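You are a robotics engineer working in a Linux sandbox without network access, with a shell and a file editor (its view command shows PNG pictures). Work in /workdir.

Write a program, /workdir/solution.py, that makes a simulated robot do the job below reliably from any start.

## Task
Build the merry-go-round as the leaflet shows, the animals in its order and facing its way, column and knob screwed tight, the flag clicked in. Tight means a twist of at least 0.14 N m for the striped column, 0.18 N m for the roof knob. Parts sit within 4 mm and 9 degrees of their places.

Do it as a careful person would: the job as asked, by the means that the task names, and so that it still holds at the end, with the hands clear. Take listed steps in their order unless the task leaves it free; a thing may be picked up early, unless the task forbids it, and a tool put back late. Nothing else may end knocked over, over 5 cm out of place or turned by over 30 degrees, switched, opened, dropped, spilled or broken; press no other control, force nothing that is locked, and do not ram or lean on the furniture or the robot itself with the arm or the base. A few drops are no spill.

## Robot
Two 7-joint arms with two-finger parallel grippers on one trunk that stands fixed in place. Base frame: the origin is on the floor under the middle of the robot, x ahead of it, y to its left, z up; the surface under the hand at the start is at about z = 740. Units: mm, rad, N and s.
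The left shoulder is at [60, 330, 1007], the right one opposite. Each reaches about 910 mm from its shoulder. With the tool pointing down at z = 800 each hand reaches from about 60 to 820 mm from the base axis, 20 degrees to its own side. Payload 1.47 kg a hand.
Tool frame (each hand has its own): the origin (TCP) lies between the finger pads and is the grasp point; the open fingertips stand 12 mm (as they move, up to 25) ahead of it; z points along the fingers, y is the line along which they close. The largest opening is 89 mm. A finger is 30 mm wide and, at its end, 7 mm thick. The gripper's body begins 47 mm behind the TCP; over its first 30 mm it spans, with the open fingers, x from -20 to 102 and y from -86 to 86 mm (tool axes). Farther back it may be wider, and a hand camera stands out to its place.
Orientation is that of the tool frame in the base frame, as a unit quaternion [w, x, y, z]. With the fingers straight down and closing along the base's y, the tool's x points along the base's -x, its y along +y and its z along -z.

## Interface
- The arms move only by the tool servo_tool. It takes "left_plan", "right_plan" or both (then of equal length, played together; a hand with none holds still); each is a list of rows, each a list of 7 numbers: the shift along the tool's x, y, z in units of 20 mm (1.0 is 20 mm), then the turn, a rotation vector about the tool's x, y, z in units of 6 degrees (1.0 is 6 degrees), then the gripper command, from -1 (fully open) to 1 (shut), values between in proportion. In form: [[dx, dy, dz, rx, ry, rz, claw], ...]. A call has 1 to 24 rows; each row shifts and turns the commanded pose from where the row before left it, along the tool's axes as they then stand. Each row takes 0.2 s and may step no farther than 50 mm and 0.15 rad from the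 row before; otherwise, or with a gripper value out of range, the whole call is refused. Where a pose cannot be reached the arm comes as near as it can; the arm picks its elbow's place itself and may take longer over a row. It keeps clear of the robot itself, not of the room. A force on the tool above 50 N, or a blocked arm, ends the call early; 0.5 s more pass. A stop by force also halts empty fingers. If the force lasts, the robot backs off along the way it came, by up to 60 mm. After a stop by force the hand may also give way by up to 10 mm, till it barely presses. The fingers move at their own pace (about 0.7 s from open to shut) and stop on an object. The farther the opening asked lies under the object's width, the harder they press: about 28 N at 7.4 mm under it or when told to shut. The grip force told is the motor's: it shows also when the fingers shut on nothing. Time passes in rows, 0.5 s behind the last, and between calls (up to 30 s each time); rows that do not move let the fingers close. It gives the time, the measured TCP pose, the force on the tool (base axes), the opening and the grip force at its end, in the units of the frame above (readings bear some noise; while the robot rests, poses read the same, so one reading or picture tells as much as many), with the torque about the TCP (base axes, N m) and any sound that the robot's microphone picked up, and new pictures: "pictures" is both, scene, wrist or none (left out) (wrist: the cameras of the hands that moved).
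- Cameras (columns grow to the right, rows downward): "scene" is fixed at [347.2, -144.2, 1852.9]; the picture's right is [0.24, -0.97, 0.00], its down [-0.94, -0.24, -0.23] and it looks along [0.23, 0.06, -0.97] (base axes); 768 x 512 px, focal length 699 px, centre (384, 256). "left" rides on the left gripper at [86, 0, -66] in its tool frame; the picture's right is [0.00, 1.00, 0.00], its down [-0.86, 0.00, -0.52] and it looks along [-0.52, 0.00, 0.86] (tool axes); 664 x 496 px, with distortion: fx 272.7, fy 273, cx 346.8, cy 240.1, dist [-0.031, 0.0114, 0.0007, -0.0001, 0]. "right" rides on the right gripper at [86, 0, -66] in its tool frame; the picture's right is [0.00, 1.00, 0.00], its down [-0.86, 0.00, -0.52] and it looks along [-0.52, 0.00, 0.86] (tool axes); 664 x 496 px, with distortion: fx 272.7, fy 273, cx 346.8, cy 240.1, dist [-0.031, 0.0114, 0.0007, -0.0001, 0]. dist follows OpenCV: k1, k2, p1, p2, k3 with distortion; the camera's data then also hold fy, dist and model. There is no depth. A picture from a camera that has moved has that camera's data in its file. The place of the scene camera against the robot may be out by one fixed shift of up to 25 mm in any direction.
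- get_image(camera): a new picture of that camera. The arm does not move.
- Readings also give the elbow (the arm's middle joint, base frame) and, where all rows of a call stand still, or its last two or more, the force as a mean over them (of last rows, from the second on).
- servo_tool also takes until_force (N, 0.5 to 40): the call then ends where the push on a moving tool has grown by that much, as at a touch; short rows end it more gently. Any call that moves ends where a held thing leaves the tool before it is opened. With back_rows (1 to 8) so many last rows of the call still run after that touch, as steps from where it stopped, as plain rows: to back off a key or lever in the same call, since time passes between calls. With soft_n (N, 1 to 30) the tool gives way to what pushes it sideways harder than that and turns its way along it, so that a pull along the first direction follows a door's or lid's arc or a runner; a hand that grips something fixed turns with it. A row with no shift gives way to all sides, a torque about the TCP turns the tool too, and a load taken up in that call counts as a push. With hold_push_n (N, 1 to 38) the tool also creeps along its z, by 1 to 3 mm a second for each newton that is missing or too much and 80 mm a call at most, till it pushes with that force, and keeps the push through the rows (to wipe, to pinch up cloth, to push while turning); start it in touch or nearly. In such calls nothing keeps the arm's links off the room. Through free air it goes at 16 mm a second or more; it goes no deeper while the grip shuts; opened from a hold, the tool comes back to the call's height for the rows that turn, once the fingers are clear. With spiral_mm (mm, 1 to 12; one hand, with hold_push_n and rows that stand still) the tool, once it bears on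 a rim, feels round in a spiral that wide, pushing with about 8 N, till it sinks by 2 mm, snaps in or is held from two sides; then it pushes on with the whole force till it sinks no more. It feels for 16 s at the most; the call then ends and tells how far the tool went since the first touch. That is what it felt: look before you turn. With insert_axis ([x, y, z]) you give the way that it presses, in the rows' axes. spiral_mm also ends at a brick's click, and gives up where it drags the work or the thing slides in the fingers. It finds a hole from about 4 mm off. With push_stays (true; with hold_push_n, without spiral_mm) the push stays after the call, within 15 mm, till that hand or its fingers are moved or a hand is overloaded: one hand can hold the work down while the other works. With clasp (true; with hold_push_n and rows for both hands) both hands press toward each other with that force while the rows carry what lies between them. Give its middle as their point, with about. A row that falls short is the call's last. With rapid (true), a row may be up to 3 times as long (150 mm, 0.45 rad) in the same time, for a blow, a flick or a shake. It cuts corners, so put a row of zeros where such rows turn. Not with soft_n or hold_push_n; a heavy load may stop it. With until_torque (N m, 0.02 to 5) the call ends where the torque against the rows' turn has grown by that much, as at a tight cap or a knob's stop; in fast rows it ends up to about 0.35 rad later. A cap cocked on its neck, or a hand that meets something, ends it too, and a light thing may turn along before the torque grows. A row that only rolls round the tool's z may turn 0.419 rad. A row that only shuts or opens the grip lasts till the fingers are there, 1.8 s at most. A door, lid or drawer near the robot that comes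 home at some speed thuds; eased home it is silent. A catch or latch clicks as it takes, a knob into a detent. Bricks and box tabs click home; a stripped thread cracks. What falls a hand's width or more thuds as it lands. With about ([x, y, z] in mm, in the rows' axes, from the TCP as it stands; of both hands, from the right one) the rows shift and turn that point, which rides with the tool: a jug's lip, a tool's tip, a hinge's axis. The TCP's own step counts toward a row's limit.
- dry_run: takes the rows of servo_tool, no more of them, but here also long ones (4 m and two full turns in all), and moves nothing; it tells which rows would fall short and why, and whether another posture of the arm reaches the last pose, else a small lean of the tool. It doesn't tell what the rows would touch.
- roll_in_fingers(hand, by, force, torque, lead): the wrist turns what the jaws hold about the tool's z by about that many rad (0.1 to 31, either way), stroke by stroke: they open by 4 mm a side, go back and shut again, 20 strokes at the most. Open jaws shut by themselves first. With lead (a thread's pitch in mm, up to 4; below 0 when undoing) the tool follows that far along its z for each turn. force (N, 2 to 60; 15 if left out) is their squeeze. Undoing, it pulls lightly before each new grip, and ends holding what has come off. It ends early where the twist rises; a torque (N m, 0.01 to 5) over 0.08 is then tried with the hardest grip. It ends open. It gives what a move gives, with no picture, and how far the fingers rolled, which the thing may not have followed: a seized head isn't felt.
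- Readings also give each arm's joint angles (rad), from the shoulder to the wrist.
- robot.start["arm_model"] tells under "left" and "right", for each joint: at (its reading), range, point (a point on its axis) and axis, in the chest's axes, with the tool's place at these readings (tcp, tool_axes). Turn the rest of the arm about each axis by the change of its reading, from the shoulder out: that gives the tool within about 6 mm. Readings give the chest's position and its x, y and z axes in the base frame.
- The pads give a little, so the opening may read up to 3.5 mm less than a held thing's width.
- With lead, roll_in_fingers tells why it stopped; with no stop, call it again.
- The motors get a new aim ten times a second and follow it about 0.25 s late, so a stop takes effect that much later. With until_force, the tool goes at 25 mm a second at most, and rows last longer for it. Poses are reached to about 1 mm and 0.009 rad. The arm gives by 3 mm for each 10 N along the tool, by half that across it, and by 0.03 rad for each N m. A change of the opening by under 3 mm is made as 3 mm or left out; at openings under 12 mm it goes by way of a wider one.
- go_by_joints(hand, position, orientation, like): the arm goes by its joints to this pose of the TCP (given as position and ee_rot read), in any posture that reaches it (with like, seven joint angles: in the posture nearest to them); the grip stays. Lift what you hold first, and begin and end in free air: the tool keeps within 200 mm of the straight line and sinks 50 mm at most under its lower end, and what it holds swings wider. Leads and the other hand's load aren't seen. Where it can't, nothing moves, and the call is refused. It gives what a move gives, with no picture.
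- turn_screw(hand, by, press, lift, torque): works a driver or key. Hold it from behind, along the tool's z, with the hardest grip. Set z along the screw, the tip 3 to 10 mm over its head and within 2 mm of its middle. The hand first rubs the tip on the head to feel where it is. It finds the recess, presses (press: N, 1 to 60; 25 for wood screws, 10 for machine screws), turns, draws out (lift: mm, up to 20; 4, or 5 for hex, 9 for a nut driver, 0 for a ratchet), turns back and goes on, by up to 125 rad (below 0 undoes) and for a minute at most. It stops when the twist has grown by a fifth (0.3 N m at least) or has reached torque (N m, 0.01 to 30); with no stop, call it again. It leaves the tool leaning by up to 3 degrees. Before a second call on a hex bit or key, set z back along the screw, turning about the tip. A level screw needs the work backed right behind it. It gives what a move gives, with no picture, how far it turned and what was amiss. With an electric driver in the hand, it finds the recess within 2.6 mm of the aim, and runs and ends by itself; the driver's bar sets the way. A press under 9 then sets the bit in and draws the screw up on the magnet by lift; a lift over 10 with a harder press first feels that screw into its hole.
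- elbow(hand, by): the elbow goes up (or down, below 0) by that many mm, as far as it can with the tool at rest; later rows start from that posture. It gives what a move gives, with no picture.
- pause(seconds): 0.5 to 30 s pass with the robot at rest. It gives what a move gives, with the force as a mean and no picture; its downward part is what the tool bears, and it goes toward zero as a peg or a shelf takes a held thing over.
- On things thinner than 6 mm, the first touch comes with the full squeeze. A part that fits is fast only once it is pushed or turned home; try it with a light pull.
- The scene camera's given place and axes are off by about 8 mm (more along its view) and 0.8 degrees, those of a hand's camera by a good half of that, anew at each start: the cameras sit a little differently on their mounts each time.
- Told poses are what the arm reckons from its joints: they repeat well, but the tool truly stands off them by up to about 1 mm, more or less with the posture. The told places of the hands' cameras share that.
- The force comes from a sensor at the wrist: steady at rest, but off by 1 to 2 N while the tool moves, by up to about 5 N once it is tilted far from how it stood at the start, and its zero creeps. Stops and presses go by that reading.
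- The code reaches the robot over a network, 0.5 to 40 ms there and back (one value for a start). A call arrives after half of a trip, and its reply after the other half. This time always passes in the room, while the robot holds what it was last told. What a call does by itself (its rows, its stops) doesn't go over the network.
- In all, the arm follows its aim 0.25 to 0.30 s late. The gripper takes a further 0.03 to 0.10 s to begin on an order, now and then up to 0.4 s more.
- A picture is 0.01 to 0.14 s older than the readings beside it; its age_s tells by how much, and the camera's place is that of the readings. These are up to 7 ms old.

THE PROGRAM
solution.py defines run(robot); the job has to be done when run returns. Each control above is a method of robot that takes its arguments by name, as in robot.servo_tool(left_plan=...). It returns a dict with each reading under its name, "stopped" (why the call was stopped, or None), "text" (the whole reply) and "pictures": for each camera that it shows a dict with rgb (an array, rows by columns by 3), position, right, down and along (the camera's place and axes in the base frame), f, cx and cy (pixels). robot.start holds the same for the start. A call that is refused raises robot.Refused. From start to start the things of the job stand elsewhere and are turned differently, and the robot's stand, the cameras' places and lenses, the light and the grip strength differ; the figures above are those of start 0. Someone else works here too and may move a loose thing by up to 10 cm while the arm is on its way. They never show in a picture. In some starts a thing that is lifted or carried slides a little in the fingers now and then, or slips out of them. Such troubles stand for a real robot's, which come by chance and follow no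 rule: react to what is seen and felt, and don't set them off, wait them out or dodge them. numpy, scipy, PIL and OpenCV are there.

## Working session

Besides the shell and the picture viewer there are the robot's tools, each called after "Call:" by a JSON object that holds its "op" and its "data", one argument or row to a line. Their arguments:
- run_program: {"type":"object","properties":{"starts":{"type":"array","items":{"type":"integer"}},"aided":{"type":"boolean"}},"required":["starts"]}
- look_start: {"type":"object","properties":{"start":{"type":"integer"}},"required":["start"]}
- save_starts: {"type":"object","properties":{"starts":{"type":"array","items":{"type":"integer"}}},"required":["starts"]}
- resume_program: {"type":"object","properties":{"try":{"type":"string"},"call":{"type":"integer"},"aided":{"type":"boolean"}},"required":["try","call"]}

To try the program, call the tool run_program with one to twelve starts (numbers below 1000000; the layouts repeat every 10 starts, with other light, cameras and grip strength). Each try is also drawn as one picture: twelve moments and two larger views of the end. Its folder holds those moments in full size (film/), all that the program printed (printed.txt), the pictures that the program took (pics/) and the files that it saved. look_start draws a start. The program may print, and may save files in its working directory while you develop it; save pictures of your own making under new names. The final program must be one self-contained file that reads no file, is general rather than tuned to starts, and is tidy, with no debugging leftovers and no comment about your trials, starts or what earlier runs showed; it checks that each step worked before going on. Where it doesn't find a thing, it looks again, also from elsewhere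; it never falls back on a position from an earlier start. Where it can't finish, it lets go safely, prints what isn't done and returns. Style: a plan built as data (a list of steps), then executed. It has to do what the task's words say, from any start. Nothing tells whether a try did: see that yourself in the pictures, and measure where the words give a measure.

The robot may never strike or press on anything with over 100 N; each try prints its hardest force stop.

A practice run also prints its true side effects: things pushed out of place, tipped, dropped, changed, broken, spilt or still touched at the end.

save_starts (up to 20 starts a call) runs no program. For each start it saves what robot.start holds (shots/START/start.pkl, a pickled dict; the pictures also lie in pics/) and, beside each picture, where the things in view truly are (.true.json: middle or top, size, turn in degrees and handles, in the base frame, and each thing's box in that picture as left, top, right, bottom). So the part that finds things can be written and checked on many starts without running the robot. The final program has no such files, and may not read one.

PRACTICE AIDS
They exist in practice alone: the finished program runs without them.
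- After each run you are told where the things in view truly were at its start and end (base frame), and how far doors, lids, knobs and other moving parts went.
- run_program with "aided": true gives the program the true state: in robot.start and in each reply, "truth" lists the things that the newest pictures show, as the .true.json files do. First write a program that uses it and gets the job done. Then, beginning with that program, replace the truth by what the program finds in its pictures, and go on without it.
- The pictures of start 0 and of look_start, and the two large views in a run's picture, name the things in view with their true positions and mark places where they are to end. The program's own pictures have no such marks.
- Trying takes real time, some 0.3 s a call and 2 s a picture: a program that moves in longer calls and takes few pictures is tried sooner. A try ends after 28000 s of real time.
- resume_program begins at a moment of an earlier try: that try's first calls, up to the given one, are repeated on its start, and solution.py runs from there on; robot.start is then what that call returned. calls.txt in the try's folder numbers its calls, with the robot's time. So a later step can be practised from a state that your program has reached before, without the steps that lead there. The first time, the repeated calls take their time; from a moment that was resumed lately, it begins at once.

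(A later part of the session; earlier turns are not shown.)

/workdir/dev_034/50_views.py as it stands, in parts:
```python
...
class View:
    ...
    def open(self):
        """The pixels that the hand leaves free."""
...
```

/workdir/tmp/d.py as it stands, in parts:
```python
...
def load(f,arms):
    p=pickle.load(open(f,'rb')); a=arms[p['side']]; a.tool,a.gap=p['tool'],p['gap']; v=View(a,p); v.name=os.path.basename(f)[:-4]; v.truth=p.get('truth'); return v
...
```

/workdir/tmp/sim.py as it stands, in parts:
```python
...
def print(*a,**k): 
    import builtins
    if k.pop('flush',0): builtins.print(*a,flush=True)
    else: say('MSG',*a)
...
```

```bash
cd /workdir && cp -r dev dev_035 && (OMP_NUM_THREADS=1 nohup python3 tmp/sim.py d $(seq 104 135) > tmp/mc_d.txt 2>&1 &) ; sleep 1
```

```text
(no output)
```

Call:
{"op": "run_program", "data": {
  "starts": [50,52,53,54,55,57,58],
  "aided": true
}}

```text
start 50: the simulator could not run this start; take another

start 52: the simulator could not run this start; take another

start 53: the simulator could not run this start; take another

start 54: the program ran to its end; ended at 1442 s after 724 calls; force stops 0; side effects: none; picture: runs/035_start54/film.png
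truly, at the start (base frame, mm): merry-go-round base middle [554.0, -33.0, 783.0], turned -85.0 degrees; bearing ring middle [523.0, -451.0, 744.0], turned 54.0 degrees; round platform middle [579.0, 196.0, 756.0], turned 2.0 degrees; square pole middle [741.0, 353.0, 805.0], turned -95.0 degrees; wooden pony middle [474.0, 394.0, 773.0], turned -57.0 degrees; square pole middle [736.0, 299.0, 805.0], turned -95.0 degrees; wooden elephant middle [403.0, 268.0, 770.0], turned 116.0 degrees; square pole middle [732.0, 244.0, 805.0], turned -95.0 degrees; wooden rabbit middle [380.0, 416.0, 774.0], turned -67.0 degrees; square pole middle [727.0, 189.0, 805.0], turned -95.0 degrees; wooden lion middle [623.0, 472.0, 768.0], turned -136.0 degrees; striped roof middle [516.0, -269.0, 763.0], turned -85.0 degrees; crown ring middle [644.0, -510.0, 744.0], turned -20.0 degrees; striped column middle [695.0, -129.0, 756.0], turned -89.0 degrees; roof knob middle [712.0, -341.0, 753.0], turned -92.0 degrees; peg flag middle [742.0, -212.0, 745.0], turned 108.0 degrees
truly, at the end (base frame, mm): merry-go-round base middle [553.0, -31.0, 783.0], turned -88.0 degrees; round platform middle [553.0, -31.0, 796.0], turned -14.0 degrees; square pole middle [537.0, -95.0, 840.0], turned -104.0 degrees; wooden pony middle [488.0, -16.0, 842.0], turned -104.0 degrees; square pole middle [617.0, -47.0, 840.0], turned -105.0 degrees; wooden elephant middle [541.0, -96.0, 839.0], turned -15.0 degrees; square pole middle [489.0, -16.0, 840.0], turned -14.0 degrees; wooden rabbit middle [617.0, -47.0, 843.0], turned 76.0 degrees; square pole middle [569.0, 33.0, 840.0], turned -104.0 degrees; wooden lion middle [567.0, 34.0, 837.0], turned 166.0 degrees; striped roof middle [554.0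, -31.0, 928.0], turned -65.0 degrees; crown ring middle [553.0, -31.0, 955.0], turned 5.0 degrees; striped column middle [553.0, -31.0, 891.0], turned -163.0 degrees; roof knob middle [553.0, -31.0, 971.0], turned -75.0 degrees; peg flag middle [541.0, -36.0, 1004.0], turned -158.0 degrees
the merry-go-round is built

start 55: the program ran to its end; ended at 1258 s after 637 calls; force stops 0; side effects: none; picture: runs/035_start55/film.png
truly, at the start (base frame, mm): merry-go-round base middle [590.0, -30.0, 783.0], turned -90.0 degrees; bearing ring middle [354.0, -335.0, 744.0], turned -97.0 degrees; round platform middle [570.0, 187.0, 756.0], turned -3.0 degrees; square pole middle [752.0, 299.0, 805.0], turned -92.0 degrees; wooden pony middle [378.0, 306.0, 773.0], turned -96.0 degrees; square pole middle [750.0, 244.0, 805.0], turned -92.0 degrees; wooden elephant middle [572.0, 476.0, 770.0], turned 58.0 degrees; square pole middle [749.0, 189.0, 805.0], turned -92.0 degrees; wooden rabbit middle [580.0, 374.0, 774.0], turned 179.0 degrees; square pole middle [747.0, 134.0, 805.0], turned -92.0 degrees; wooden lion middle [717.0, 412.0, 768.0], turned 101.0 degrees; striped roof middle [599.0, -286.0, 763.0], turned -100.0 degrees; crown ring middle [429.0, -85.0, 744.0], turned 70.0 degrees; striped column middle [411.0, -396.0, 756.0], turned 120.0 degrees; roof knob middle [728.0, -430.0, 753.0], turned 78.0 degrees; peg flag middle [771.0, -238.0, 745.0], turned 157.0 degrees
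truly, at the end (base frame, mm): merry-go-round base middle [590.0, -31.0, 783.0], turned -92.0 degrees; round platform middle [590.0, -30.0, 796.0], turned -18.0 degrees; square pole middle [527.0, -10.0, 840.0], turned -108.0 degrees; wooden pony middle [570.0, -93.0, 842.0], turned -19.0 degrees; square pole middle [611.0, 32.0, 840.0], turned -108.0 degrees; wooden elephant middle [737.0, 236.0, 772.0], turned -124.0 degrees; square pole middle [570.0, -93.0, 840.0], turned 72.0 degrees; wooden rabbit middle [580.0, 374.0, 774.0], turned 179.0 degrees; square pole middle [653.0, -51.0, 840.0], turned -108.0 degrees; wooden lion middle [717.0, 412.0, 768.0], turned 101.0 degrees; striped roof middle [599.0, -286.0, 763.0], turned -100.0 degrees; crown ring middle [429.0, -85.0, 744.0], turned 70.0 degrees; striped column middle [590.0, -31.0, 891.0], turned -142.0 degrees; roof knob middle [728.0, -430.0, 753.0], turned 78.0 degrees; peg flag middle [771.0, -238.0, 745.0], turned 157.0 degrees
elephant: the elephant slipped out of the fingers
elephant: the elephant is nowhere to be seen
time cap

start 57: the simulator could not run this start; take another

start 58: the program did not end by itself; ended at 143 s after 88 calls; force stops 0; side effects: none; picture: runs/035_start58/film.png
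truly, at the start (base frame, mm): merry-go-round base middle [580.0, -52.0, 783.0], turned 93.0 degrees; bearing ring middle [755.0, -482.0, 744.0], turned 51.0 degrees; round platform middle [599.0, 216.0, 756.0], turned -83.0 degrees; square pole middle [753.0, 359.0, 805.0], turned -92.0 degrees; wooden pony middle [517.0, 407.0, 773.0], turned 148.0 degrees; square pole middle [751.0, 304.0, 805.0], turned -92.0 degrees; wooden elephant middle [359.0, 178.0, 770.0], turned 129.0 degrees; square pole middle [749.0, 249.0, 805.0], turned -92.0 degrees; wooden rabbit middle [604.0, 418.0, 774.0], turned -123.0 degrees; square pole middle [747.0, 194.0, 805.0], turned -92.0 degrees; wooden lion middle [774.0, 472.0, 768.0], turned 111.0 degrees; striped roof middle [555.0, -290.0, 763.0], turned -91.0 degrees; crown ring middle [573.0, -452.0, 744.0], turned 40.0 degrees; striped column middle [394.0, -428.0, 756.0], turned 4.0 degrees; roof knob middle [747.0, -206.0, 753.0], turned -67.0 degrees; peg flag middle [728.0, -66.0, 745.0], turned 162.0 degrees
truly, at the end (base frame, mm): merry-go-round base middle [580.0, -52.0, 783.0], turned 93.0 degrees; bearing ring middle [755.0, -482.0, 744.0], turned 51.0 degrees; round platform middle [599.0, 216.0, 756.0], turned -83.0 degrees; square pole middle [753.0, 359.0, 805.0], turned -92.0 degrees; wooden pony middle [517.0, 407.0, 773.0], turned 148.0 degrees; square pole middle [751.0, 304.0, 805.0], turned -92.0 degrees; wooden elephant middle [359.0, 178.0, 770.0], turned 129.0 degrees; square pole middle [749.0, 249.0, 805.0], turned -92.0 degrees; wooden rabbit middle [604.0, 418.0, 774.0], turned -123.0 degrees; square pole middle [747.0, 194.0, 805.0], turned -92.0 degrees; wooden lion middle [774.0, 472.0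, 768.0], turned 111.0 degrees; striped roof middle [555.0, -290.0, 763.0], turned -91.0 degrees; crown ring middle [573.0, -452.0, 744.0], turned 40.0 degrees; striped column middle [394.0, -428.0, 756.0], turned 4.0 degrees; roof knob middle [747.0, -206.0, 753.0], turned -67.0 degrees; peg flag middle [728.0, -66.0, 745.0], turned 162.0 degrees
```

```bash
cd /workdir; free -m; nproc; cat /sys/fs/cgroup/memory.max /sys/fs/cgroup/memory.peak /sys/fs/cgroup/memory.events 2>/dev/null; ps aux --sort=-rss | head -5 | cut -c1-200; ls runs/035_*; tail -5 runs/035_start58/log.txt; cat runs/035_start58/printed.txt; tail -3 runs/035_start58/calls.txt; df -h /workdir | tail -1; du -sh runs
```

```text
               total        used        free      shared  buff/cache   available
Mem:            3984         296        3774          13          76        3688
Swap:              0           0           0
2
USER       PID %CPU %MEM    VSZ   RSS TTY      STAT START   TIME COMMAND
root         1  0.3  0.3  66552 14396 ?        S<Ll Jan02   4:07 /process_api --firecracker-init --addr 0.0.0.0:2024 --max-ws-buffer-size 32768 --block-local-connections --log-vsock-port 5002 --contro
agent    17453  0.0  0.1   7112  4220 ?        R    17:25   0:00 ps aux --sort=-rss
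agent      450  0.0  0.0   6300  3516 ?        Ss   Jan02   0:00 bash /dev/fd/3
runs/035_start50:
log.txt
pics
printed.txt
solution.py
v12.pkl
v15.pkl
v20.pkl
v25.pkl
v29.pkl
v32.pkl
v35.pkl
v39.pkl
v44.pkl
v49.pkl
v54.pkl
v57.pkl
v60.pkl
v65.pkl
v68.pkl
v71.pkl
v74.pkl
v77.pkl
v82.pkl
v88.pkl

runs/035_start52:
log.txt
pics
printed.txt
solution.py
v11.pkl
v14.pkl
v17.pkl
v21.pkl
v25.pkl
v28.pkl
v31.pkl
v34.pkl
v39.pkl
v44.pkl
v49.pkl
v52.pkl
v55.pkl
v59.pkl
v62.pkl
v65.pkl
v68.pkl
v72.pkl
v77.pkl
v83.pkl

runs/035_start53:
log.txt
pics
printed.txt
solution.py
v10.pkl
v13.pkl
v16.pkl
v21.pkl
v25.pkl
v28.pkl
v31.pkl
v35.pkl
v40.pkl
v44.pkl
v49.pkl
v52.pkl
v55.pkl
v60.pkl
v63.pkl
v66.pkl
v69.pkl
v72.pkl
v77.pkl
v84.pkl

runs/035_start54:
calls.txt
film
film.png
log.txt
pics
printed.txt
solution.py
state0.pkl
state1.pkl
state10.pkl
state11.pkl
state12.pkl
state13.pkl
state14.pkl
state2.pkl
state3.pkl
state4.pkl
state5.pkl
state6.pkl
state7.pkl
state8.pkl
state9.pkl
v100.pkl
v108.pkl
v116.pkl
v12.pkl
v123.pkl
v125.pkl
v130.pkl
v135.pkl
v136.pkl
v144.pkl
v15.pkl
v152.pkl
v154.pkl
v159.pkl
v168.pkl
v173.pkl
v180.pkl
v186.pkl
v188.pkl
v197.pkl
v20.pkl
v205.pkl
v207.pkl
v212.pkl
v216.pkl
v219.pkl
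v226.pkl
v231.pkl
v233.pkl
v238.pkl
v24.pkl
v242.pkl
v245.pkl
v255.pkl
v258.pkl
v260.pkl
v265.pkl
v269.pkl
v27.pkl
v272.pkl
v279.pkl
v283.pkl
v285.pkl
v290.pkl
v295.pkl
v298.pkl
v30.pkl
v305.pkl
v310.pkl
v312.pkl
v317.pkl
v321.pkl
v325.pkl
v33.pkl
v333.pkl
v338.pkl
v340.pkl
v345.pkl
v350.pkl
v354.pkl
v38.pkl
v43.pkl
v48.pkl
v51.pkl
v538.pkl
v54.pkl
v543.pkl
v545.pkl
v550.pkl
v556.pkl
v560.pkl
v568.pkl
v573.pkl
v575.pkl
v58.pkl
v580.pkl
v584.pkl
v588.pkl
v596.pkl
v605.pkl
v609.pkl
v61.pkl
v611.pkl
v616.pkl
v619.pkl
v620.pkl
v628.pkl
v632.pkl
v634.pkl
v639.pkl
v64.pkl
v642.pkl
v645.pkl
v655.pkl
v659.pkl
v661.pkl
v664.pkl
v666.pkl
v67.pkl
v671.pkl
v675.pkl
v678.pkl
v692.pkl
v696.pkl
v698.pkl
v70.pkl
v703.pkl
v709.pkl
v713.pkl
v721.pkl
v75.pkl
v81.pkl
v85.pkl
v87.pkl
v9.pkl
v92.pkl
v97.pkl

runs/035_start55:
calls.txt
film
film.png
log.txt
pics
printed.txt
solution.py
state0.pkl
state1.pkl
state2.pkl
state3.pkl
state4.pkl
state5.pkl
state6.pkl
state7.pkl
state8.pkl
v10.pkl
v103.pkl
v106.pkl
v114.pkl
v122.pkl
v125.pkl
v127.pkl
v13.pkl
v132.pkl
v137.pkl
v138.pkl
v146.pkl
v155.pkl
v157.pkl
v16.pkl
v162.pkl
v171.pkl
v176.pkl
v183.pkl
v188.pkl
v190.pkl
v199.pkl
v20.pkl
v206.pkl
v208.pkl
v213.pkl
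v217.pkl
v221.pkl
v229.pkl
v232.pkl
v234.pkl
v239.pkl
v24.pkl
v243.pkl
v247.pkl
v254.pkl
v259.pkl
v261.pkl
v266.pkl
v27.pkl
v271.pkl
v274.pkl
v284.pkl
v289.pkl
v291.pkl
v296.pkl
v30.pkl
v300.pkl
v303.pkl
v310.pkl
v315.pkl
v317.pkl
v322.pkl
v329.pkl
v33.pkl
v336.pkl
v350.pkl
v355.pkl
v357.pkl
v362.pkl
v367.pkl
v370.pkl
v378.pkl
v38.pkl
v381.pkl
v384.pkl
v389.pkl
v392.pkl
v400.pkl
v404.pkl
v410.pkl
v413.pkl
v416.pkl
v42.pkl
v420.pkl
v429.pkl
v432.pkl
v435.pkl
v440.pkl
v445.pkl
v455.pkl
v459.pkl
v464.pkl
v467.pkl
v470.pkl
v474.pkl
v48.pkl
v482.pkl
v485.pkl
v488.pkl
v493.pkl
v497.pkl
v506.pkl
v51.pkl
v510.pkl
v516.pkl
v519.pkl
v522.pkl
v526.pkl
v534.pkl
v537.pkl
v540.pkl
v544.pkl
v547.pkl
v555.pkl
v559.pkl
v56.pkl
v564.pkl
v567.pkl
v570.pkl
v574.pkl
v585.pkl
v588.pkl
v591.pkl
v595.pkl
v598.pkl
v607.pkl
v61.pkl
v611.pkl
v616.pkl
v619.pkl
v622.pkl
v626.pkl
v635.pkl
v64.pkl
v67.pkl
v70.pkl
v73.pkl
v78.pkl
v85.pkl
v90.pkl
v92.pkl
v97.pkl

runs/035_start57:
log.txt
pics
printed.txt
solution.py
state0.pkl
v10.pkl
v13.pkl
v16.pkl
v20.pkl
v24.pkl
v27.pkl
v32.pkl
v35.pkl
v40.pkl
v44.pkl
v49.pkl
v52.pkl
v55.pkl
v60.pkl
v63.pkl
v66.pkl
v69.pkl
v72.pkl
v77.pkl
v83.pkl

runs/035_start58:
calls.txt
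film
film.png
log.txt
pics
printed.txt
solution.py
v10.pkl
v13.pkl
v16.pkl
v21.pkl
v25.pkl
v28.pkl
v33.pkl
v38.pkl
v43.pkl
v48.pkl
v53.pkl
v56.pkl
v59.pkl
v63.pkl
v66.pkl
v69.pkl
v72.pkl
v77.pkl
v82.pkl
v88.pkl
  52  elbow r 250 [ 0.5 -1.   0.2  2.6 -0.1  1.1  0.7]
  62  elbow r 149 [-0.3 -1.1 -0.   2.7 -0.1  1.1  0.1]
  75  elbow r 92 [-0.7  0.3  0.7  2.   0.7  1.1 -2. ]
  76  elbow r 92 [-0.7  0.3  0.7  2.   0.7  1.1 -2. ]
  86  elbow r 181 [-0.6 -0.6 -0.2  2.4  0.8  1.5 -1.9]
86 142.3 s elbow
87 143.0 s servo_tool
88 143.0 s get_image
/dev/vda        252G  6.4G   75G   8% /
4.9G	runs
```

```bash
cd /workdir && cat tmp/mc_d.txt | cut -c1-260; for s in 54 55; do echo "--- $s"; grep -E '!!|Error|failed|SLID|== ' runs/035_start$s/log.txt | cut -c1-200; done
```

```text
104 ok {'DROP': 6, 'relay True': 2, 'haul True': 2, 'spin': 2, 'MSG': 15} worst inf rows 3168 high 919 98s
    FAIL column [ 819. -261.] up[1. 0. 0.] z-28 x152 arrange column 1.4 | pick column r (32, 180, 75, 0, 0) | DROP column [ 819. -261.] up[1. 0. 0.] z-28 x152 | MSG column: dropped | arrange column inf | relay False [ 819. -261.] up[1. 0. 0.] z-28 x152 | haul 
    FAIL pole [837. 207.] up[ 1.  0. -0.] z3 x3 arrange pole inf | relay False [862. 350.] up[ 1.  0. -0.] z3 x3 | haul True | relay False [837. 307.] up[ 1.  0. -0.] z3 x3 | relay False [837. 207.] up[ 1.  0. -0.] z3 x3 | haul False | MSG pole: the pole canno
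105 ok {'DROP': 8, 'relay True': 3, 'MSG': 8} worst inf rows 3314 high 906 85s
106 ok {'DROP': 9, 'relay True': 7, 'spin': 1, 'MSG': 13} worst inf rows 3808 high 904 135s
    FAIL flag [649. -16.] up[-0.2  1.   0. ] z105 x-165 arrange flag 4.2 | pick flag r (16, 282, 78, 0, 0) | DROP flag [649. -16.] up[-0.2  1.   0. ] z105 x-165 | MSG flag: dropped | arrange flag inf | relay False [649. -16.] up[-0.2  1.   0. ] z105 x-165 | ha
107 ok {'DROP': 8, 'relay True': 2, 'spin': 3, 'MSG': 8} worst inf rows 3778 high 928 661s
108 ok {'DROP': 7, 'relay True': 3, 'haul True': 1, 'MSG': 7} worst inf rows 3326 high 918 71s
109 ok {'DROP': 6, 'relay True': 2, 'spin': 2, 'MSG': 10} worst inf rows 2965 high 930 89s
    FAIL pony [849. 668.] up[0. 1. 0.] z70 x160 arrange pony 2.2 | pick pony l (20, 180, 36, 0, 0) | DROP pony [849. 668.] up[0. 1. 0.] z70 x160 | MSG pony: dropped | arrange pony inf | relay False [849. 668.] up[0. 1. 0.] z70 x160 | haul False
110 ok {'DROP': 8, 'relay True': 6, 'haul True': 1, 'spin': 1, 'MSG': 8} worst inf rows 3968 high 914 138s
111 ok {'DROP': 10, 'relay True': 8, 'haul True': 1, 'spin': 2, 'MSG': 10} worst inf rows 4625 high 911 125s
112 ok {'DROP': 5, 'relay True': 2, 'haul True': 1, 'spin': 1, 'MSG': 14} worst inf rows 2911 high 922 94s
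    FAIL pole [416. 458.] up[ 1.  0. -0.] z-163 x-163 arrange pole inf | relay False [566. 458.] up[ 1.  0. -0.] z-163 x-163 | haul True | relay False [416. 458.] up[ 1.  0. -0.] z-163 x-163 | haul False | MSG pole: the pole cannot be picked up
    FAIL lion [750. -35.] up[ 0. -1.  0.] z-65 x-155 arrange lion 4.1 | pick lion r (20, 180, 36, 0, -14) | DROP lion [750. -35.] up[ 0. -1.  0.] z-65 x-155 | MSG lion: dropped | arrange lion inf | relay False [750. -35.] up[ 0. -1.  0.] z-65 x-155 | haul Fals
113 ok {'DROP': 10, 'relay True': 1, 'haul True': 1, 'spin': 3, 'MSG': 10} worst inf rows 3983 high 935 71s
114 ok {'DROP': 10, 'relay True': 4, 'haul True': 1, 'spin': 1, 'MSG': 10} worst inf rows 3801 high 907 69s
115 ok {'DROP': 10, 'relay True': 2, 'spin': 2, 'MSG': 10} worst inf rows 3850 high 920 56s
116 ok {'DROP': 8, 'relay True': 6, 'haul True': 1, 'spin': 1, 'MSG': 8} worst inf rows 4013 high 909 87s
117 ok {'DROP': 7, 'relay True': 2, 'haul True': 2, 'spin': 4, 'MSG': 11} worst inf rows 3626 high 920 140s
    FAIL pony [719. 304.] up[ 0. -1.  0.] z178 x88 arrange pony 4.1 | pick pony l (20, 0, 36, 0, -14) | DROP pony [855. 354.] up[ 0. -1.  0.] z178 x88 | MSG pony: dropped | arrange pony inf | relay False [855. 354.] up[ 0. -1.  0.] z178 x88 | haul True
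118 ok {'DROP': 6, 'relay True': 3, 'haul True': 3, 'MSG': 6} worst inf rows 3729 high 919 87s
119 ok {'DROP': 5, 'relay True': 3, 'spin': 4, 'MSG': 5} worst inf rows 3277 high 926 78s
120 ok {'DROP': 9, 'relay True': 3, 'spin': 2, 'MSG': 9} worst inf rows 3786 high 925 104s
121 ok {'DROP': 6, 'relay True': 4, 'haul True': 1, 'spin': 2, 'MSG': 6} worst inf rows 3825 high 918 62s
122 ok {'DROP': 6, 'relay True': 6, 'haul True': 4, 'MSG': 11} worst inf rows 3973 high 907 80s
    FAIL pole [801. 269.] up[ 1.  0. -0.] z-66 x-66 arrange pole inf | relay False [845. 294.] up[ 1.  0. -0.] z-66 x-66 | haul True | relay False [801. 269.] up[ 1.  0. -0.] z-66 x-66 | haul False | MSG pole: the pole cannot be picked up
123 ok {'DROP': 7, 'relay True': 4, 'MSG': 12} worst inf rows 3261 high 912 65s
    FAIL pole [875. 337.] up[ 1.  0. -0.] z54 x54 arrange pole inf | relay False [875. 337.] up[ 1.  0. -0.] z54 x54 | haul False | MSG pole: the pole cannot be picked up
124 ok {'DROP': 7, 'relay True': 7, 'spin': 1, 'MSG': 7} worst inf rows 3994 high 923 69s
125 ok {'DROP': 7, 'haul True': 1, 'spin': 2, 'MSG': 11} worst 5.8 rows 3059 high 927 62s
    FAIL rabbit [777. 417.] up[ 0. -1.  0.] z86 x-4 arrange rabbit 2.5 | pick rabbit l (20, 180, 36, 0, 0) | DROP rabbit [777. 467.] up[ 0. -1.  0.] z86 x-4 | MSG rabbit: dropped | arrange rabbit inf | relay False [777. 467.] up[ 0. -1.  0.] z86 x-4 | haul Tru
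126 ok {'DROP': 9, 'relay True': 1, 'spin': 1, 'MSG': 9} worst inf rows 3234 high 932 56s
127 ok {'DROP': 8, 'relay True': 2, 'spin': 4, 'MSG': 8} worst inf rows 3644 high 911 59s
128 ok {'DROP': 7, 'relay True': 3, 'haul True': 1, 'MSG': 7} worst inf rows 3539 high 914 54s
129 ok {'DROP': 6, 'relay True': 3, 'spin': 1, 'MSG': 6} worst inf rows 3145 high 916 58s
130 ok {'DROP': 8, 'relay True': 5, 'haul True': 1, 'spin': 2, 'MSG': 8} worst inf rows 3969 high 913 77s
131 ok {'DROP': 4, 'relay True': 2, 'spin': 2, 'MSG': 4} worst inf rows 3105 high 923 48s
132 ok {'DROP': 5, 'relay True': 1, 'spin': 2, 'MSG': 5} worst inf rows 2883 high 930 55s
133 ok {'DROP': 6, 'relay True': 1, 'MSG': 6} worst inf rows 3010 high 924 49s
134 ok {'DROP': 8, 'relay True': 3, 'haul True': 1, 'MSG': 8} worst inf rows 3424 high 907 59s
135 ok {'DROP': 9, 'relay True': 3, 'haul True': 1, 'spin': 1, 'MSG': 9} worst inf rows 3535 high 911 63s
--- 54
  81 == step 0 bearing ring t=138.3 cpu=84 pics=20
 108 == step 1 platform t=181.7 cpu=93 pics=26
 136  ?? SLID platform [0.2 0.1 3.1] down is [ 0. -0.  1.] tilt 0
 144 == step 2 column t=242.1 cpu=101 pics=33
 197 == step 3 pole t=438.2 cpu=109 pics=42
 226 == step 4 pole t=490.9 cpu=113 pics=48
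 255 == step 5 pole t=537.0 cpu=117 pics=54
 279 == step 6 pole t=576.6 cpu=122 pics=60
 305 == step 7 pony t=625.5 cpu=126 pics=66
 333 == step 8 elephant t=676.6 cpu=130 pics=72
 350  ?? SLID elephant [-3.4  1.6  3.1] down is [-0.6 -0.   0.8] tilt 3
 538 == step 9 rabbit t=965.2 cpu=136 pics=78
 568 == step 10 lion t=1023.9 cpu=139 pics=84
 596 == step 11 roof t=1073.1 cpu=142 pics=90
 628 == step 12 crown ring t=1130.4 cpu=147 pics=97
 655 == step 13 knob t=1175.8 cpu=151 pics=103
 661  !! Moved the knob has been moved
 692 == step 14 flag t=1387.0 cpu=157 pics=111
 724 == end t=1441.9 cpu=162 pics=117
--- 55
  85 == step 0 bearing ring t=143.8 cpu=87 pics=20
 114 == step 1 platform t=223.1 cpu=93 pics=26
 146 == step 2 column t=279.8 cpu=99 pics=33
 199 == step 3 pole t=475.5 cpu=105 pics=42
 229 == step 4 pole t=527.3 cpu=109 pics=48
 254 == step 5 pole t=569.5 cpu=113 pics=54
 284 == step 6 pole t=622.1 cpu=118 pics=60
 310 == step 7 pony t=664.9 cpu=122 pics=66
 329  ?? SLID pony [-1.2  1.   5.2] down is [-0.6 -0.   0.8] tilt 3
 350 == step 8 elephant t=735.3 cpu=127 pics=72
 364  travel failed L [684  92 919]z[-2 -5 -8]x[-3 -8  6] [676  23 908]z[-2 -6 -8]x[-2 -8  6] [-0.1  0.9  0.6  1.   0.2  1.3 -1.7] the elephant slipped out of the fingers
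 364  !! Dropped the elephant slipped out of the fingers
 637 !! time cap
 637 == end t=1257.9 cpu=178 pics=133
```

```bash
cd /workdir && cat dev/55_fit.py dev/60_find.py dev/70_table.py; cat tmp/h.py
```

```text
# ---------------------------------------------------------------------------------------------------- fitting

def motion(x):
    return pose(x[:3], rot(x[3:]))


@dataclass
class Guess:
    """A pose, and how far it may be off: in shift along and turn about the axes of a frame."""
    pose: np.ndarray
    frame: np.ndarray
    spread: tuple
    x: np.ndarray = field(default_factory=lambda: np.zeros(6))

    @property
    def best(self):
        return self.frame @ motion(self.x) @ inv(self.frame) @ self.pose

    def slopes(self, points, gradients):
        """How residuals change with x, given their gradients at the points."""
        R = self.frame[:3, :3]
        return np.c_[gradients @ R, np.cross(points - apply(self.frame, self.x[:3]), gradients) @ R]


def on_table(T, tilt=0.002, turn=0.3):
    return Guess(T, pose(T[:3, 3]), (15, 15, 0.4, tilt, tilt, turn))


def residuals(edges, T, softness):
    """How far the part's edges at the pose T lie from their matches, with weights that play down the outliers."""
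    points = apply(T, edges.own)
    off = ((edges.view.project(points) - edges.pixels) * edges.normals).sum(1)
    weights = np.sqrt(edges.weights / (1 + (off / softness) ** 2))
    return points, weights * off, weights[:, None] * np.einsum('ni,nij->nj', edges.normals, edges.view.slopes(points))


def refine(views, part, guess, others, reaches=(3.5, 2.5, 1.5)):
    """The pose near the guess at which the part's edges lie best on those of the pictures."""
    prior = np.diag(1 / np.square(guess.spread))
    for reach in reaches:
        matches = [edges.match(reach) for edges in (Edges(view, part, guess.best, others) for view in views) if edges]
        for softness in (reach, reach / 2, reach / 3):
            normal, pull = prior.copy(), prior @ guess.x
            for edges in matches:
                points, off, gradients = residuals(edges, guess.best, softness)
                J = guess.slopes(points, gradients)
                normal, pull = normal + J.T @ J, pull + J.T @ off
            guess.x = guess.x - np.linalg.solve(normal, pull)
    return guess.best


def search(views, part, T, others, span=0.0, axes=(X, Y), present=False):
    """The shift of T along two axes, by the span at most, that the pictures bear out best; and how well (0 to 1)."""
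    sets = [edges for edges in (Edges(view, part, T, others, 140) for view in views) if edges.share > 0.2]
    if not sets:
        return T, 0.0
    count = min(round(span * max(edges.view.scale(T[:3, 3]) for edges in sets) / 1.5), 16)
    shifts = np.array(list(itertools.product(np.linspace(-span, span, 2 * count + 1) * (count > 0), repeat=2))) @ axes
    scores = sum(edges.agreement(shifts, present) for edges in sets) / sum(edges.weights.sum() for edges in sets)
    return shifted(T, shifts[scores.argmax()]), float(scores.max())


def advantage(view, part, T, rival):
    """How much better the picture bears out the pose T than its rival, on those edges by which the two differ."""
    scores = []
    for own, other in ((T, rival), (rival, T)):
        edges = Edges(view, part, own, (), 900)
        differ = np.abs(((view.project(apply(other, edges.own)) - edges.pixels) * edges.normals).sum(1)) > 2
        scores.append(edges.fits(np.zeros((1, 3)), True)[differ].sum() / (differ.sum() + 4))
    return scores[0] - scores[1]


def calibrate(arm, sightings):
    """Finds how the camera sits from sightings (view, part, the pose that it seems to have there) of parts at rest."""
    views, parts = (list(dict.fromkeys(sighting[k] for sighting in sightings)) for k in (0, 1))
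    matches = [Edges(view, part, T, ()).match(2) for view, part, T in sightings]
    mount = Guess(np.eye(4), np.eye(4), (8, 8, 8, 0.01, 0.01, 0.01))
    guesses = {part: on_table(pose([*T[:2, 3], TABLE_Z], rot(Z * heading(T[:, 0])))) for _, part, T in sightings}
    guesses.update({view: Guess(np.eye(4), view.tool, (0.3, 0.3, 0.3, 0.001, 0.001, 0.001)) for view in views})
    unknowns = [mount, *guesses.values()]
    columns = {key: np.arange(6) + 6 * (k + 1) for k, key in enumerate(guesses)}
    prior = np.diag(np.concatenate([1 / np.square(guess.spread) for guess in unknowns]))
    for softness in (100, 20, 5, 2, 1, 0.7, 0.5):
        normal, pull = prior.copy(), prior @ np.concatenate([guess.x for guess in unknowns])
        for edges in matches:
            place, jitter = guesses[edges.part], guesses[edges.view]
            points, off, gradients = residuals(edges, jitter.best @ place.best, softness)
            J = np.c_[-Guess(np.eye(4), edges.view.eye, ()).slopes(points, gradients),
                      place.slopes(points, gradients), jitter.slopes(points, gradients)]
            index = np.r_[np.arange(6), columns[edges.part], columns[edges.view]]
            normal[np.ix_(index, index)] += J.T @ J
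            pull[index] += J.T @ off
        for guess, step in zip(unknowns, np.linalg.solve(normal, pull).reshape(-1, 6)):
            guess.x = guess.x - step
        arm.mount = mount.best
    for part in parts:
        part.pose = guesses[part].best


# ---------------------------------------------------------------------------------------------------- finding

SEEN = 0.5                  # the score from which a part counts as seen where it is expected ...
FOUND = 0.62                # ... and where it is not
TABLE_AREA = np.array([(230, -760), (960, 690)])


def spots(view, part, height, others):
    """Where the middle of the part may be, judged by the patches of its colour."""
    mask = ((view.tint(part.kind.colours[:1]) > 0.5) * view.open).astype(np.uint8)
    size = 2 * round(view.scale(np.r_[view.eye[:2, 3], TABLE_Z]) * {'roof': 22, 'column': 7, 'flag': 10}.get(part.name, 1))
    mask = cv2.morphologyEx(mask, cv2.MORPH_CLOSE, cv2.getStructuringElement(cv2.MORPH_ELLIPSE, (size + 1, size + 1)))
    found = []
    for contour in cv2.findContours(mask, cv2.RETR_EXTERNAL, cv2.CHAIN_APPROX_NONE)[0]:
        if len(contour) < 14:
            continue
        pixel, sides, _ = cv2.minAreaRect(contour)
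        point = view.at_height(pixel, height)
        if point is None or (point[:2] < TABLE_AREA[0]).any() or (point[:2] > TABLE_AREA[1]).any():
            continue
        length = max(sides) / view.scale(point)
        behind = view.at_height(pixel, TABLE_Z)
        taken = any(norm(other.middle - point) < 22 or hidden(
            other.shape, other.pose, view.eye[:3, 3], [behind if part.kind.colours[0] in other.kind.colours else point])[0]
            for other in others if other is not part and other.pose is not None)
        if 0.6 * part.extents[1] < length < 1.45 * part.extents[2] + 8 and not taken:
            found.append(point)
    return found


def nearest_views(views, point, count):
    views = [view for view in views if view.shows(point[None])[0]]
    return sorted(views, key=lambda view: norm(view.eye[:3, 3] - point))[:count]


def settle(views, part, T, others, span, present=False):
    """The best pose on the table near T, and its score."""
    T = search(views, part, T, others, span, present=present)[0]
    racked = part.kind.lift and T[2, 2] > 0.98
    T = refine(views, part, on_table(T, 0.015, 0.02) if racked else on_table(T), others)
    return search(views, part, T, others, present=present)


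def evidence(views, part, T, others, score):
    """The score as weighed by the length of the edges in sight, so that no pose wins by hiding its misfits."""
    sets = [Edges(view, part, T, others, 140) for view in views]
    return (score - 0.25) * sum(edges.stride * edges.weights.sum() for edges in sets) ** 0.7


def locate(views, part, T, others, span, present=False):
    """Like settle, whichever way the part is turned."""
    def best(T, yaws, span):
        tries = [search(views[:2], part, part.moved(T, apply(T, part.heart), yaw), (), span, present=present) for yaw in yaws]
        return [T for T, score in sorted(tries, key=lambda result: -result[1]) if score > 0.5 * SEEN]

    yaws = part.yaws(T)
    rough = best(T, yaws, span)[:3]
    if len(yaws) > 1:
        rough = [(best(T, yaws[1] * np.linspace(-0.4, 0.4, 5), 3) or [T])[0] for T in rough]
    return max((settle(views, part, T, others, 3, present) for T in rough), default=(T, 0.0),
               key=lambda result: evidence(views, part, result[0], others, result[1]))


def find(views, part, stances, others, count=1, present=False):
    """Poses (the best first) at which the pictures show such a part, in one of the stances but anywhere."""
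    results = []
    for stance in stances:
        places = []
        for view in views:
            for point in spots(view, part, apply(stance, part.heart)[2], others):
                if all(norm(point - place) > 14 for place in places):
                    places.append(point)
        results += [locate(nearest_views(views, place, 3), part, part.moved(stance, place), others,
                           6 + 0.14 * part.shape.radius, present) for place in places]
    chosen = []
    for T, score in sorted(results, key=lambda result: -result[1]):
        if score > (SEEN if present else FOUND) and all(norm(apply(T, part.heart) - apply(other, part.heart)) > 25 for other in chosen):
            chosen.append(T)
    return chosen[:count]


def sight(views, part):
    """Where each picture, taken by itself, shows a big part; the poses have the camera's error in them."""
    rest, found = part.resting(Z), []
    for view in views:
        for point in spots(view, part, apply(rest, part.heart)[2], ()):
            tries = [search([view], part, part.moved(rest, point, yaw), (), 25) for yaw in part.yaws(rest)]
            T = max(tries, key=lambda result: result[1])[0]
            T = refine([view], part, Guess(T, pose(T[:3, 3]), (15, 15, 15, 0.01, 0.01, 0.3)), (), (5, 3.5, 2.5, 1.5))
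            if Edges(view, part, T, ()).share > 0.7 and search([view], part, T, ())[1] > SEEN:
                found.append((view, part, T))
    middle = np.median([T[:2, 3] for _, _, T in found] or [(0, 0)], axis=0)
    return [(view, part, T) for view, _, T in found if norm(T[:2, 3] - middle) < 25]


def find_leaflet(views, leaflet):
    """The pose at which the leaflet, standing behind the parts, covers most of the white and least of the rest."""
    sheet = leaflet.shape.cloud[:45 * 32].reshape(45, 32, 3)[::4, ::4].reshape(-1, 3)
    best, steps = np.array([800.0, 0.0, 0.0]), np.array([30.0, 40.0, 0.1])
    for counts in ((5, 10, 5), (3, 3, 3), (3, 3, 3)):
        grid = best + steps * np.array(list(itertools.product(*(range(-k, k + 1) for k in counts))))
        points = np.array([apply(pose((x, y, TABLE_Z), rot(Z * yaw)), sheet) for x, y, yaw in grid])
        scores = 0
        for view in views:
            white, pixels = cv2.blur(view.tint(('white',)), (9, 9)), view.project(points)
            scores = scores + (view.shows(points) * (sample(white, pixels.clip(-9, 3e3)) - 0.4)).sum(1)
        best, steps = grid[np.argmax(scores)], steps / 3
    return settle(views, leaflet, pose((*best[:2], TABLE_Z), rot(Z * best[2])), (), 24)


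def find_holder(views, holder, poles, others):
    """The holder has one more place than there are poles, at either end of their row."""
    feet = np.array([pole.pose[:3, 3] for pole in poles])
    along = np.linalg.svd(feet - feet.mean(0))[2][0]
    tries = [holder.moved(holder.resting(Z), feet.mean(0) + side * along * POLE_PITCH / 2, heading(along))
             for side in (1, -1)]
    near = nearest_views(views, feet.mean(0), 4)
    return max((search(near, holder, T, others, 2) for T in tries), key=lambda result: result[1])


# ---------------------------------------------------------------------------------------------------- the table

NUDGE = 150.0               # how far from where it was a part is looked for first


class Table:
    """What is known of the things on the table, kept up to date from pictures."""

    def __init__(self, names):
        self.parts = [Part(name) for name in names]

    def __getitem__(self, name):
        return next(part for part in self.parts if part.name == name)

    def all(self, name, built):
        return [part for part in self.parts if part.name == name and part.built == built]

    @property
    def toy(self):
        return [part for part in self.parts if part.built]

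    @property
    def riders(self):
        """The parts that turn with the platform."""
        return [part for part in self.toy if part.name == 'platform' or part.slot is not None]

    @property
    def missing(self):
        return [part for part in self.parts if part.pose is None]

    def clouds(self, *without):
        return [apply(part.pose, part.shape.cloud) for part in self.parts if part.pose is not None and part not in without]

    def carry(self, parts, change):
        for part in parts:
            part.pose = change @ part.pose

    def spin(self, angle):
        self.carry(self.riders, turned(np.eye(4), Z * angle, self['platform'].pose[:3, 3]))

    def discover(self, views):
        """Looks in the pictures for the parts whose places are not known."""
        for name in dict.fromkeys(part.name for part in self.missing if part.name not in ('leaflet', 'holder')):
            wanted = [part for part in self.missing if part.name == name]
            for part, T in zip(wanted, find(views, wanted[0], wanted[0].stances, self.parts, len(wanted))):
                part.pose = T
        poles, holder = self.all('pole', built=False), self['holder']
        if holder.pose is None and sum(pole.pose is not None for pole in poles) == 4:
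            holder.pose = find_holder(views, holder, poles, self.parts)[0]
            for pole in poles:
                pole.pose = pose(pole.pose[:3, 3], holder.pose[:3, :3])

    def relocate(self, view, part):
        """Measures a loose part anew, at its old place or near it; tells whether the picture shows it."""
        best = settle([view], part, part.pose, self.parts, 3, True)
        if best[1] < (SEEN if part.name == 'pole' else 0.78):
            rivals = [locate([view], part, part.pose, self.parts, 9, True)]
            rivals += [search([view], part, T, self.parts, present=True) for T in find([view], part, [part.pose], self.parts, 3, True)]
            best = max([best] + [(T, score - 0.05) for T, score in rivals if apart(T, part.pose)[0] < NUDGE],
                       key=lambda result: result[1])
        part.pose = best[0] if best[1] > SEEN - 0.04 else part.pose
        return best[1] > SEEN - 0.04

    def review(self, view, *but):
        """Follows up the loose parts that are no longer where the picture should show them."""
        for part in self.parts:
            if part.pose is None or part.built or part in but or part.name in ('leaflet', 'holder'):
                continue
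            plain_sight = view.scale(part.middle) > 0.55 and Edges(view, part, part.pose, self.parts).share > 0.8
            if plain_sight and search([view], part, part.pose, self.parts, 4, present=True)[1] < SEEN - 0.1:
                self.relocate(view, part)

    def track_toy(self, view, ignore=0.0):
        """Measures where the toy stands and how its platform is turned; shifts of less than `ignore` are left out."""
        broad = [part for part in self.toy if part.name in ('base', 'platform', 'roof')]
        anchor = broad[-1] if broad[-1].name != 'roof' or view.eye[2, 3] > broad[-1].pose[2, 3] + 40 else broad[-2]
        poles = self.all('pole', built=True) * (anchor.name == 'platform')
        model = Part('platform', platform_shape(tuple(pole.slot for pole in poles))) if poles else anchor
        others = [part for part in self.parts if part is not anchor and part not in poles]
        T, score = settle([view], model, anchor.pose, others, 4, True)
        if score < 0.86:
            rivals = [locate([view], model, anchor.pose, others, 10, True)]
            if score < 0.7:
                rivals += [search([view], model, T, others, present=True) for T in
                           find([view], model, [anchor.pose], [part for part in others if not part.built], 1, True)]
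            T, score = max([(T, score + 0.03)] + rivals, key=lambda result: result[1])
        if score > SEEN and apart(anchor.pose, T)[0] > ignore:
            self.move_toy(anchor, T)
            if 0 < len(poles) < 4:
                self.move_toy(anchor, refine([view], anchor, on_table(anchor.pose), self.parts, (2, 1.5)))
        return score > SEEN

    def move_toy(self, anchor, T):
        self.carry(self.toy, pose(np.r_[T[:2, 3] - anchor.pose[:2, 3], 0]))
        if anchor.name == 'platform':
            self.spin(wrap(heading(T[:, 0]) - heading(anchor.pose[:, 0]), SQUARE))

    def track_upright(self, view, part):
        """Measures how a pole leans, or else the toy's place by this part; tells how well the picture bears that out."""
        lean, play = 0.002, 1.5
        if part.name == 'pole':
            lean, play, part.pose = 0.025, 0.3, self['platform'].pose @ hole(part.slot) @ pose(Z * POLE_FOOT)
        guess = Guess(part.pose, part.pose @ pose(Z * 8), (play, play, 0.4, lean, lean, 0.015))
        T = refine([view], part, guess, self.parts, (5, 3.5, 2.5, 1.5))
        score = search([view], part, T, self.parts, present=True)[1]
        if score > SEEN and part.name == 'pole':
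            part.pose = T
        elif score > SEEN and part.slot is None and Edges(view, part, T, self.parts).share > 0.6:
            self.carry(self.toy, pose(np.r_[(apply(T, part.heart) - part.middle)[:2], 0]))
        return score

    def track_load(self, view):
        """Measures how the part sits in the hand; tells how far it has slid.

        Only a clear gain in the picture makes it believe in a slide, and only a clearer one in a swivel.
        """
        arm, part = view.arm, view.arm.load
        frame, believed = view.tool @ pose(apply(arm.hold, arm.grip.point)), view.tool @ arm.hold

        def fit(T, slide, swivel):
            return refine([view], part, Guess(T, frame, (slide, 0.3, slide, 0.004, swivel, 0.01)), ())

        tries = {angle: search([view], part, turned(believed, view.tool[:3, 1] * rad(angle), frame[:3, 3]), (), 8,
                               view.tool[:3, [0, 2]].T, True) for angle in range(-20, 21, 4)}
        slid, swivelled = fit(tries[0][0], 4, 0.004), fit(max(tries.values(), key=lambda result: result[1])[0], 4, 0.08)
        part.pose = fit(believed, 0.5, 0.004)
        for rival, margin in ((slid, 0.15), (swivelled, 0.35)):
            if advantage(view, part, rival, part.pose) > margin + 0.2 * (part.name == 'pole'):
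                part.pose = rival
        arm.hold = inv(view.tool) @ part.pose
        return apart(believed, part.pose)
exec(open('/workdir/tmp/w.py').read().rsplit("if __name__",1)[0])
def V(run,n): return restore(glob.glob(f'/workdir/runs/{run}*/v{n}.pkl')[0])
def true(v,name,near=None):
    ts=[tpose(t) for t in v.truth if tname(t)==name]
    return min(ts,key=lambda T:norm(T[:3,3]-near[:3,3])) if near is not None else ts[0]
```

```bash
cd /workdir && cat tmp/w.py; sed -n '/== step 8/,$p' runs/035_start55/log.txt | cut -c1-210 | head -50
```

```text
# w.py RUN n1 n2 ... : overlay believed parts (before that picture was used) on saved views
import os; os.environ['UPTO']='89'
exec(open('/workdir/tmp/d.py').read())
def restore(f):
    p=pickle.load(open(f,'rb')); a=FakeArm(p['side']); a.mount=p['mount']; a.gain=p['gain']; v=load(f,{p['side']:a})
    tab=Table([q[0] for q in p['parts']])
    for part,q in zip(tab.parts,p['parts']): part.pose,part.built,part.slot=q[1:]
    if p['load']:
        a.hold=p['load'][1]; a.grip=Grip(**p['load'][2]); a.load=min([q for q in tab.parts if q.name==p['load'][0] and q.pose is not None],key=lambda q:norm(q.pose[:3,3]-(v.tool@a.hold)[:3,3]))
    return v,tab
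def draw(v,tab,k=1.0,box=(0,0,664,400)):
    im=np.clip(v.rgb[...,::-1],0,255).astype(np.uint8)[box[1]:box[3],box[0]:box[2]]; im=cv2.resize(im,None,fx=k,fy=k,interpolation=cv2.INTER_CUBIC)
    for p in tab.parts:
        if p.pose is not None and apply(inv(v.eye),p.middle)[2]>20:
            for u in ((Edges(v,p,p.pose,tab.parts).pixels-box[:2]+.5)*k-.5).round().astype(int): cv2.circle(im,tuple(u.tolist()),0,(255,255,0),-1)
    cv2.putText(im,v.name,(3,12),0,0.45,(0,255,255)); return im
if __name__=='__main__':
    d=glob.glob(f'/workdir/runs/{sys.argv[1]}*')[0]; ims=[]
    for a in sys.argv[2:]:
        n,*o=a.split(':'); v,tab=restore(f'{d}/v{n}.pkl')
        if o: b=tuple(map(int,o[0].split(','))); ims.append(draw(v,tab,min(664/(b[2]-b[0]),400/(b[3]-b[1])),b))
        else: ims.append(draw(v,tab))
    tile(ims,min(2,len(ims)))
 350 == step 8 elephant t=735.3 cpu=127 pics=72
 350 arrange [72] elephant -> 3.8 L (20, 180, 36, 0, 0) site(pole,0) spin 0 
 350 pick L elephant (20, 180, 36, 0, 0)
 355  relocate v355 elephant -> True elephant off [-0.6  0.   0.9] yaw -0 tilt 0/0.0
 357  relocate v357 elephant -> True elephant off [-0.9 -0.2  1. ] yaw -0 tilt 0/0.0
 361 line_up L site(pole,0)
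 362  track_load v362 -> (0.21,0.01) elephant off [-0.7 -0.1  0.3] yaw -1 tilt 0/0.4
 362  lookout v362 site(pole,0) -> [676  23 908]z[-2 -6 -8]x[-2 -8  6] 
 364  servo l [684.   92.1 918.6] F [-0.5  0.   0.5] gap 0.0 heard: thud | stopped in row 19 (left hand): the held thing left the tool
 364  travel failed L [684  92 919]z[-2 -5 -8]x[-3 -8  6] [676  23 908]z[-2 -6 -8]x[-2 -8  6] [-0.1  0.9  0.6  1.   0.2  1.3 -1.7] the elephant slipped out of the fingers
 364  !! Dropped the elephant slipped out of the fingers
 364 recover
 364 search_near elephant
 367  discover [1] -> None ['elephant']
 370  discover [1] -> None ['elephant']
 377 elbow r 175 [-0.7 -0.5  0.3  2.3 -0.1  0.9  0.5]
 387 elbow r 188 [ 0.1 -0.5  0.4  2.3  0.5  1.  -0.6]
 388 elbow r 157 [ 0.2 -0.5  0.3  2.3  0.4  0.9 -0.5]
 392 discover [5] -> None []
 392 examine elephant
 395  elbow r 250 [-0.4 -0.6 -0.3  2.4  0.8  1.5 -1.8]
 408  elbow l 98 [-0.6  0.4  0.5  1.7  0.5  0.9 -1.4]
 410  discover [3] -> None ['elephant']
 410 search_near elephant
 413  discover [1] -> None ['elephant']
 416  discover [1] -> None ['elephant']
 420  discover [1] -> None ['elephant']
 427 elbow r 139 [-0.8 -0.5  0.4  2.3 -0.   0.9  0.4]
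 428 elbow r 101 [-0.8 -0.5  0.4  2.3 -0.   0.9  0.4]
 438 elbow r 211 [ 0.1 -0.5  0.5  2.3  0.5  1.  -0.6]
 439 elbow r 163 [ 0.1 -0.5  0.5  2.3  0.5  1.  -0.6]
 443 elbow r 114 [-0.3 -0.6  0.3  2.2  0.1  1.5 -0.1]
 444 elbow r 112 [-0.3 -0.6  0.3  2.2  0.1  1.5 -0.1]
 445 discover [5] -> None []
 445 examine elephant
 448  elbow r 185 [-0.4 -0.6 -0.4  2.4  0.8  1.5 -1.8]
 449  elbow r 90 [-0.7 -0.5 -0.2  2.4  0.8  1.6 -1.9]
 453  elbow l 111 [-0.1  0.3  0.2  1.9 -0.1  0.5  0.1]
 464  discover [3] -> None ['elephant']
 464 search_near elephant
 467  discover [1] -> None ['elephant']
 470  discover [1] -> None ['elephant']
 474  discover [1] -> None ['elephant']
 481 elbow r 222 [-0.7 -0.5  0.3  2.3 -0.1  0.9  0.5]
 491 elbow r 200 [ 0.1 -0.5  0.5  2.3  0.5  1.  -0.6]
 492 elbow r 166 [ 0.1 -0.5  0.4  2.3  0.4  0.9 -0.5]
 496 elbow r 97 [-0.1 -0.5  0.1  2.2  0.1  1.5  0. ]
 497 discover [5] -> None []
 497 examine elephant
 500  elbow r 250 [-0.4 -0.6 -0.3  2.4  0.8  1.5 -1.8]
```

```bash
cd /workdir && python3 tmp/w.py 035_start55 362 367 370 378 381 384 >/dev/null; python3 - <<'E'
import pickle
for n in (362,367,370,378,381):
    d=pickle.load(open(f'/workdir/runs/035_start55/v{n}.pkl','rb'))
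    print(n,[ {k:v for k,v in t.items() if k in('centre','yaw','tilt')} for t in d['truth'] if 'eleph' in t['name']])
E
```

```text
362 [{'centre': [572.0, 476.0, 795.0], 'yaw': 58.0, 'tilt': 0}]
367 [{'centre': [737.0, 236.0, 772.0], 'yaw': -124.0, 'tilt': 90}]
370 [{'centre': [737.0, 236.0, 772.0], 'yaw': -124.0, 'tilt': 90}]
378 [{'centre': [737.0, 236.0, 772.0], 'yaw': -124.0, 'tilt': 90}]
381 [{'centre': [737.0, 236.0, 772.0], 'yaw': -124.0, 'tilt': 90}]
```

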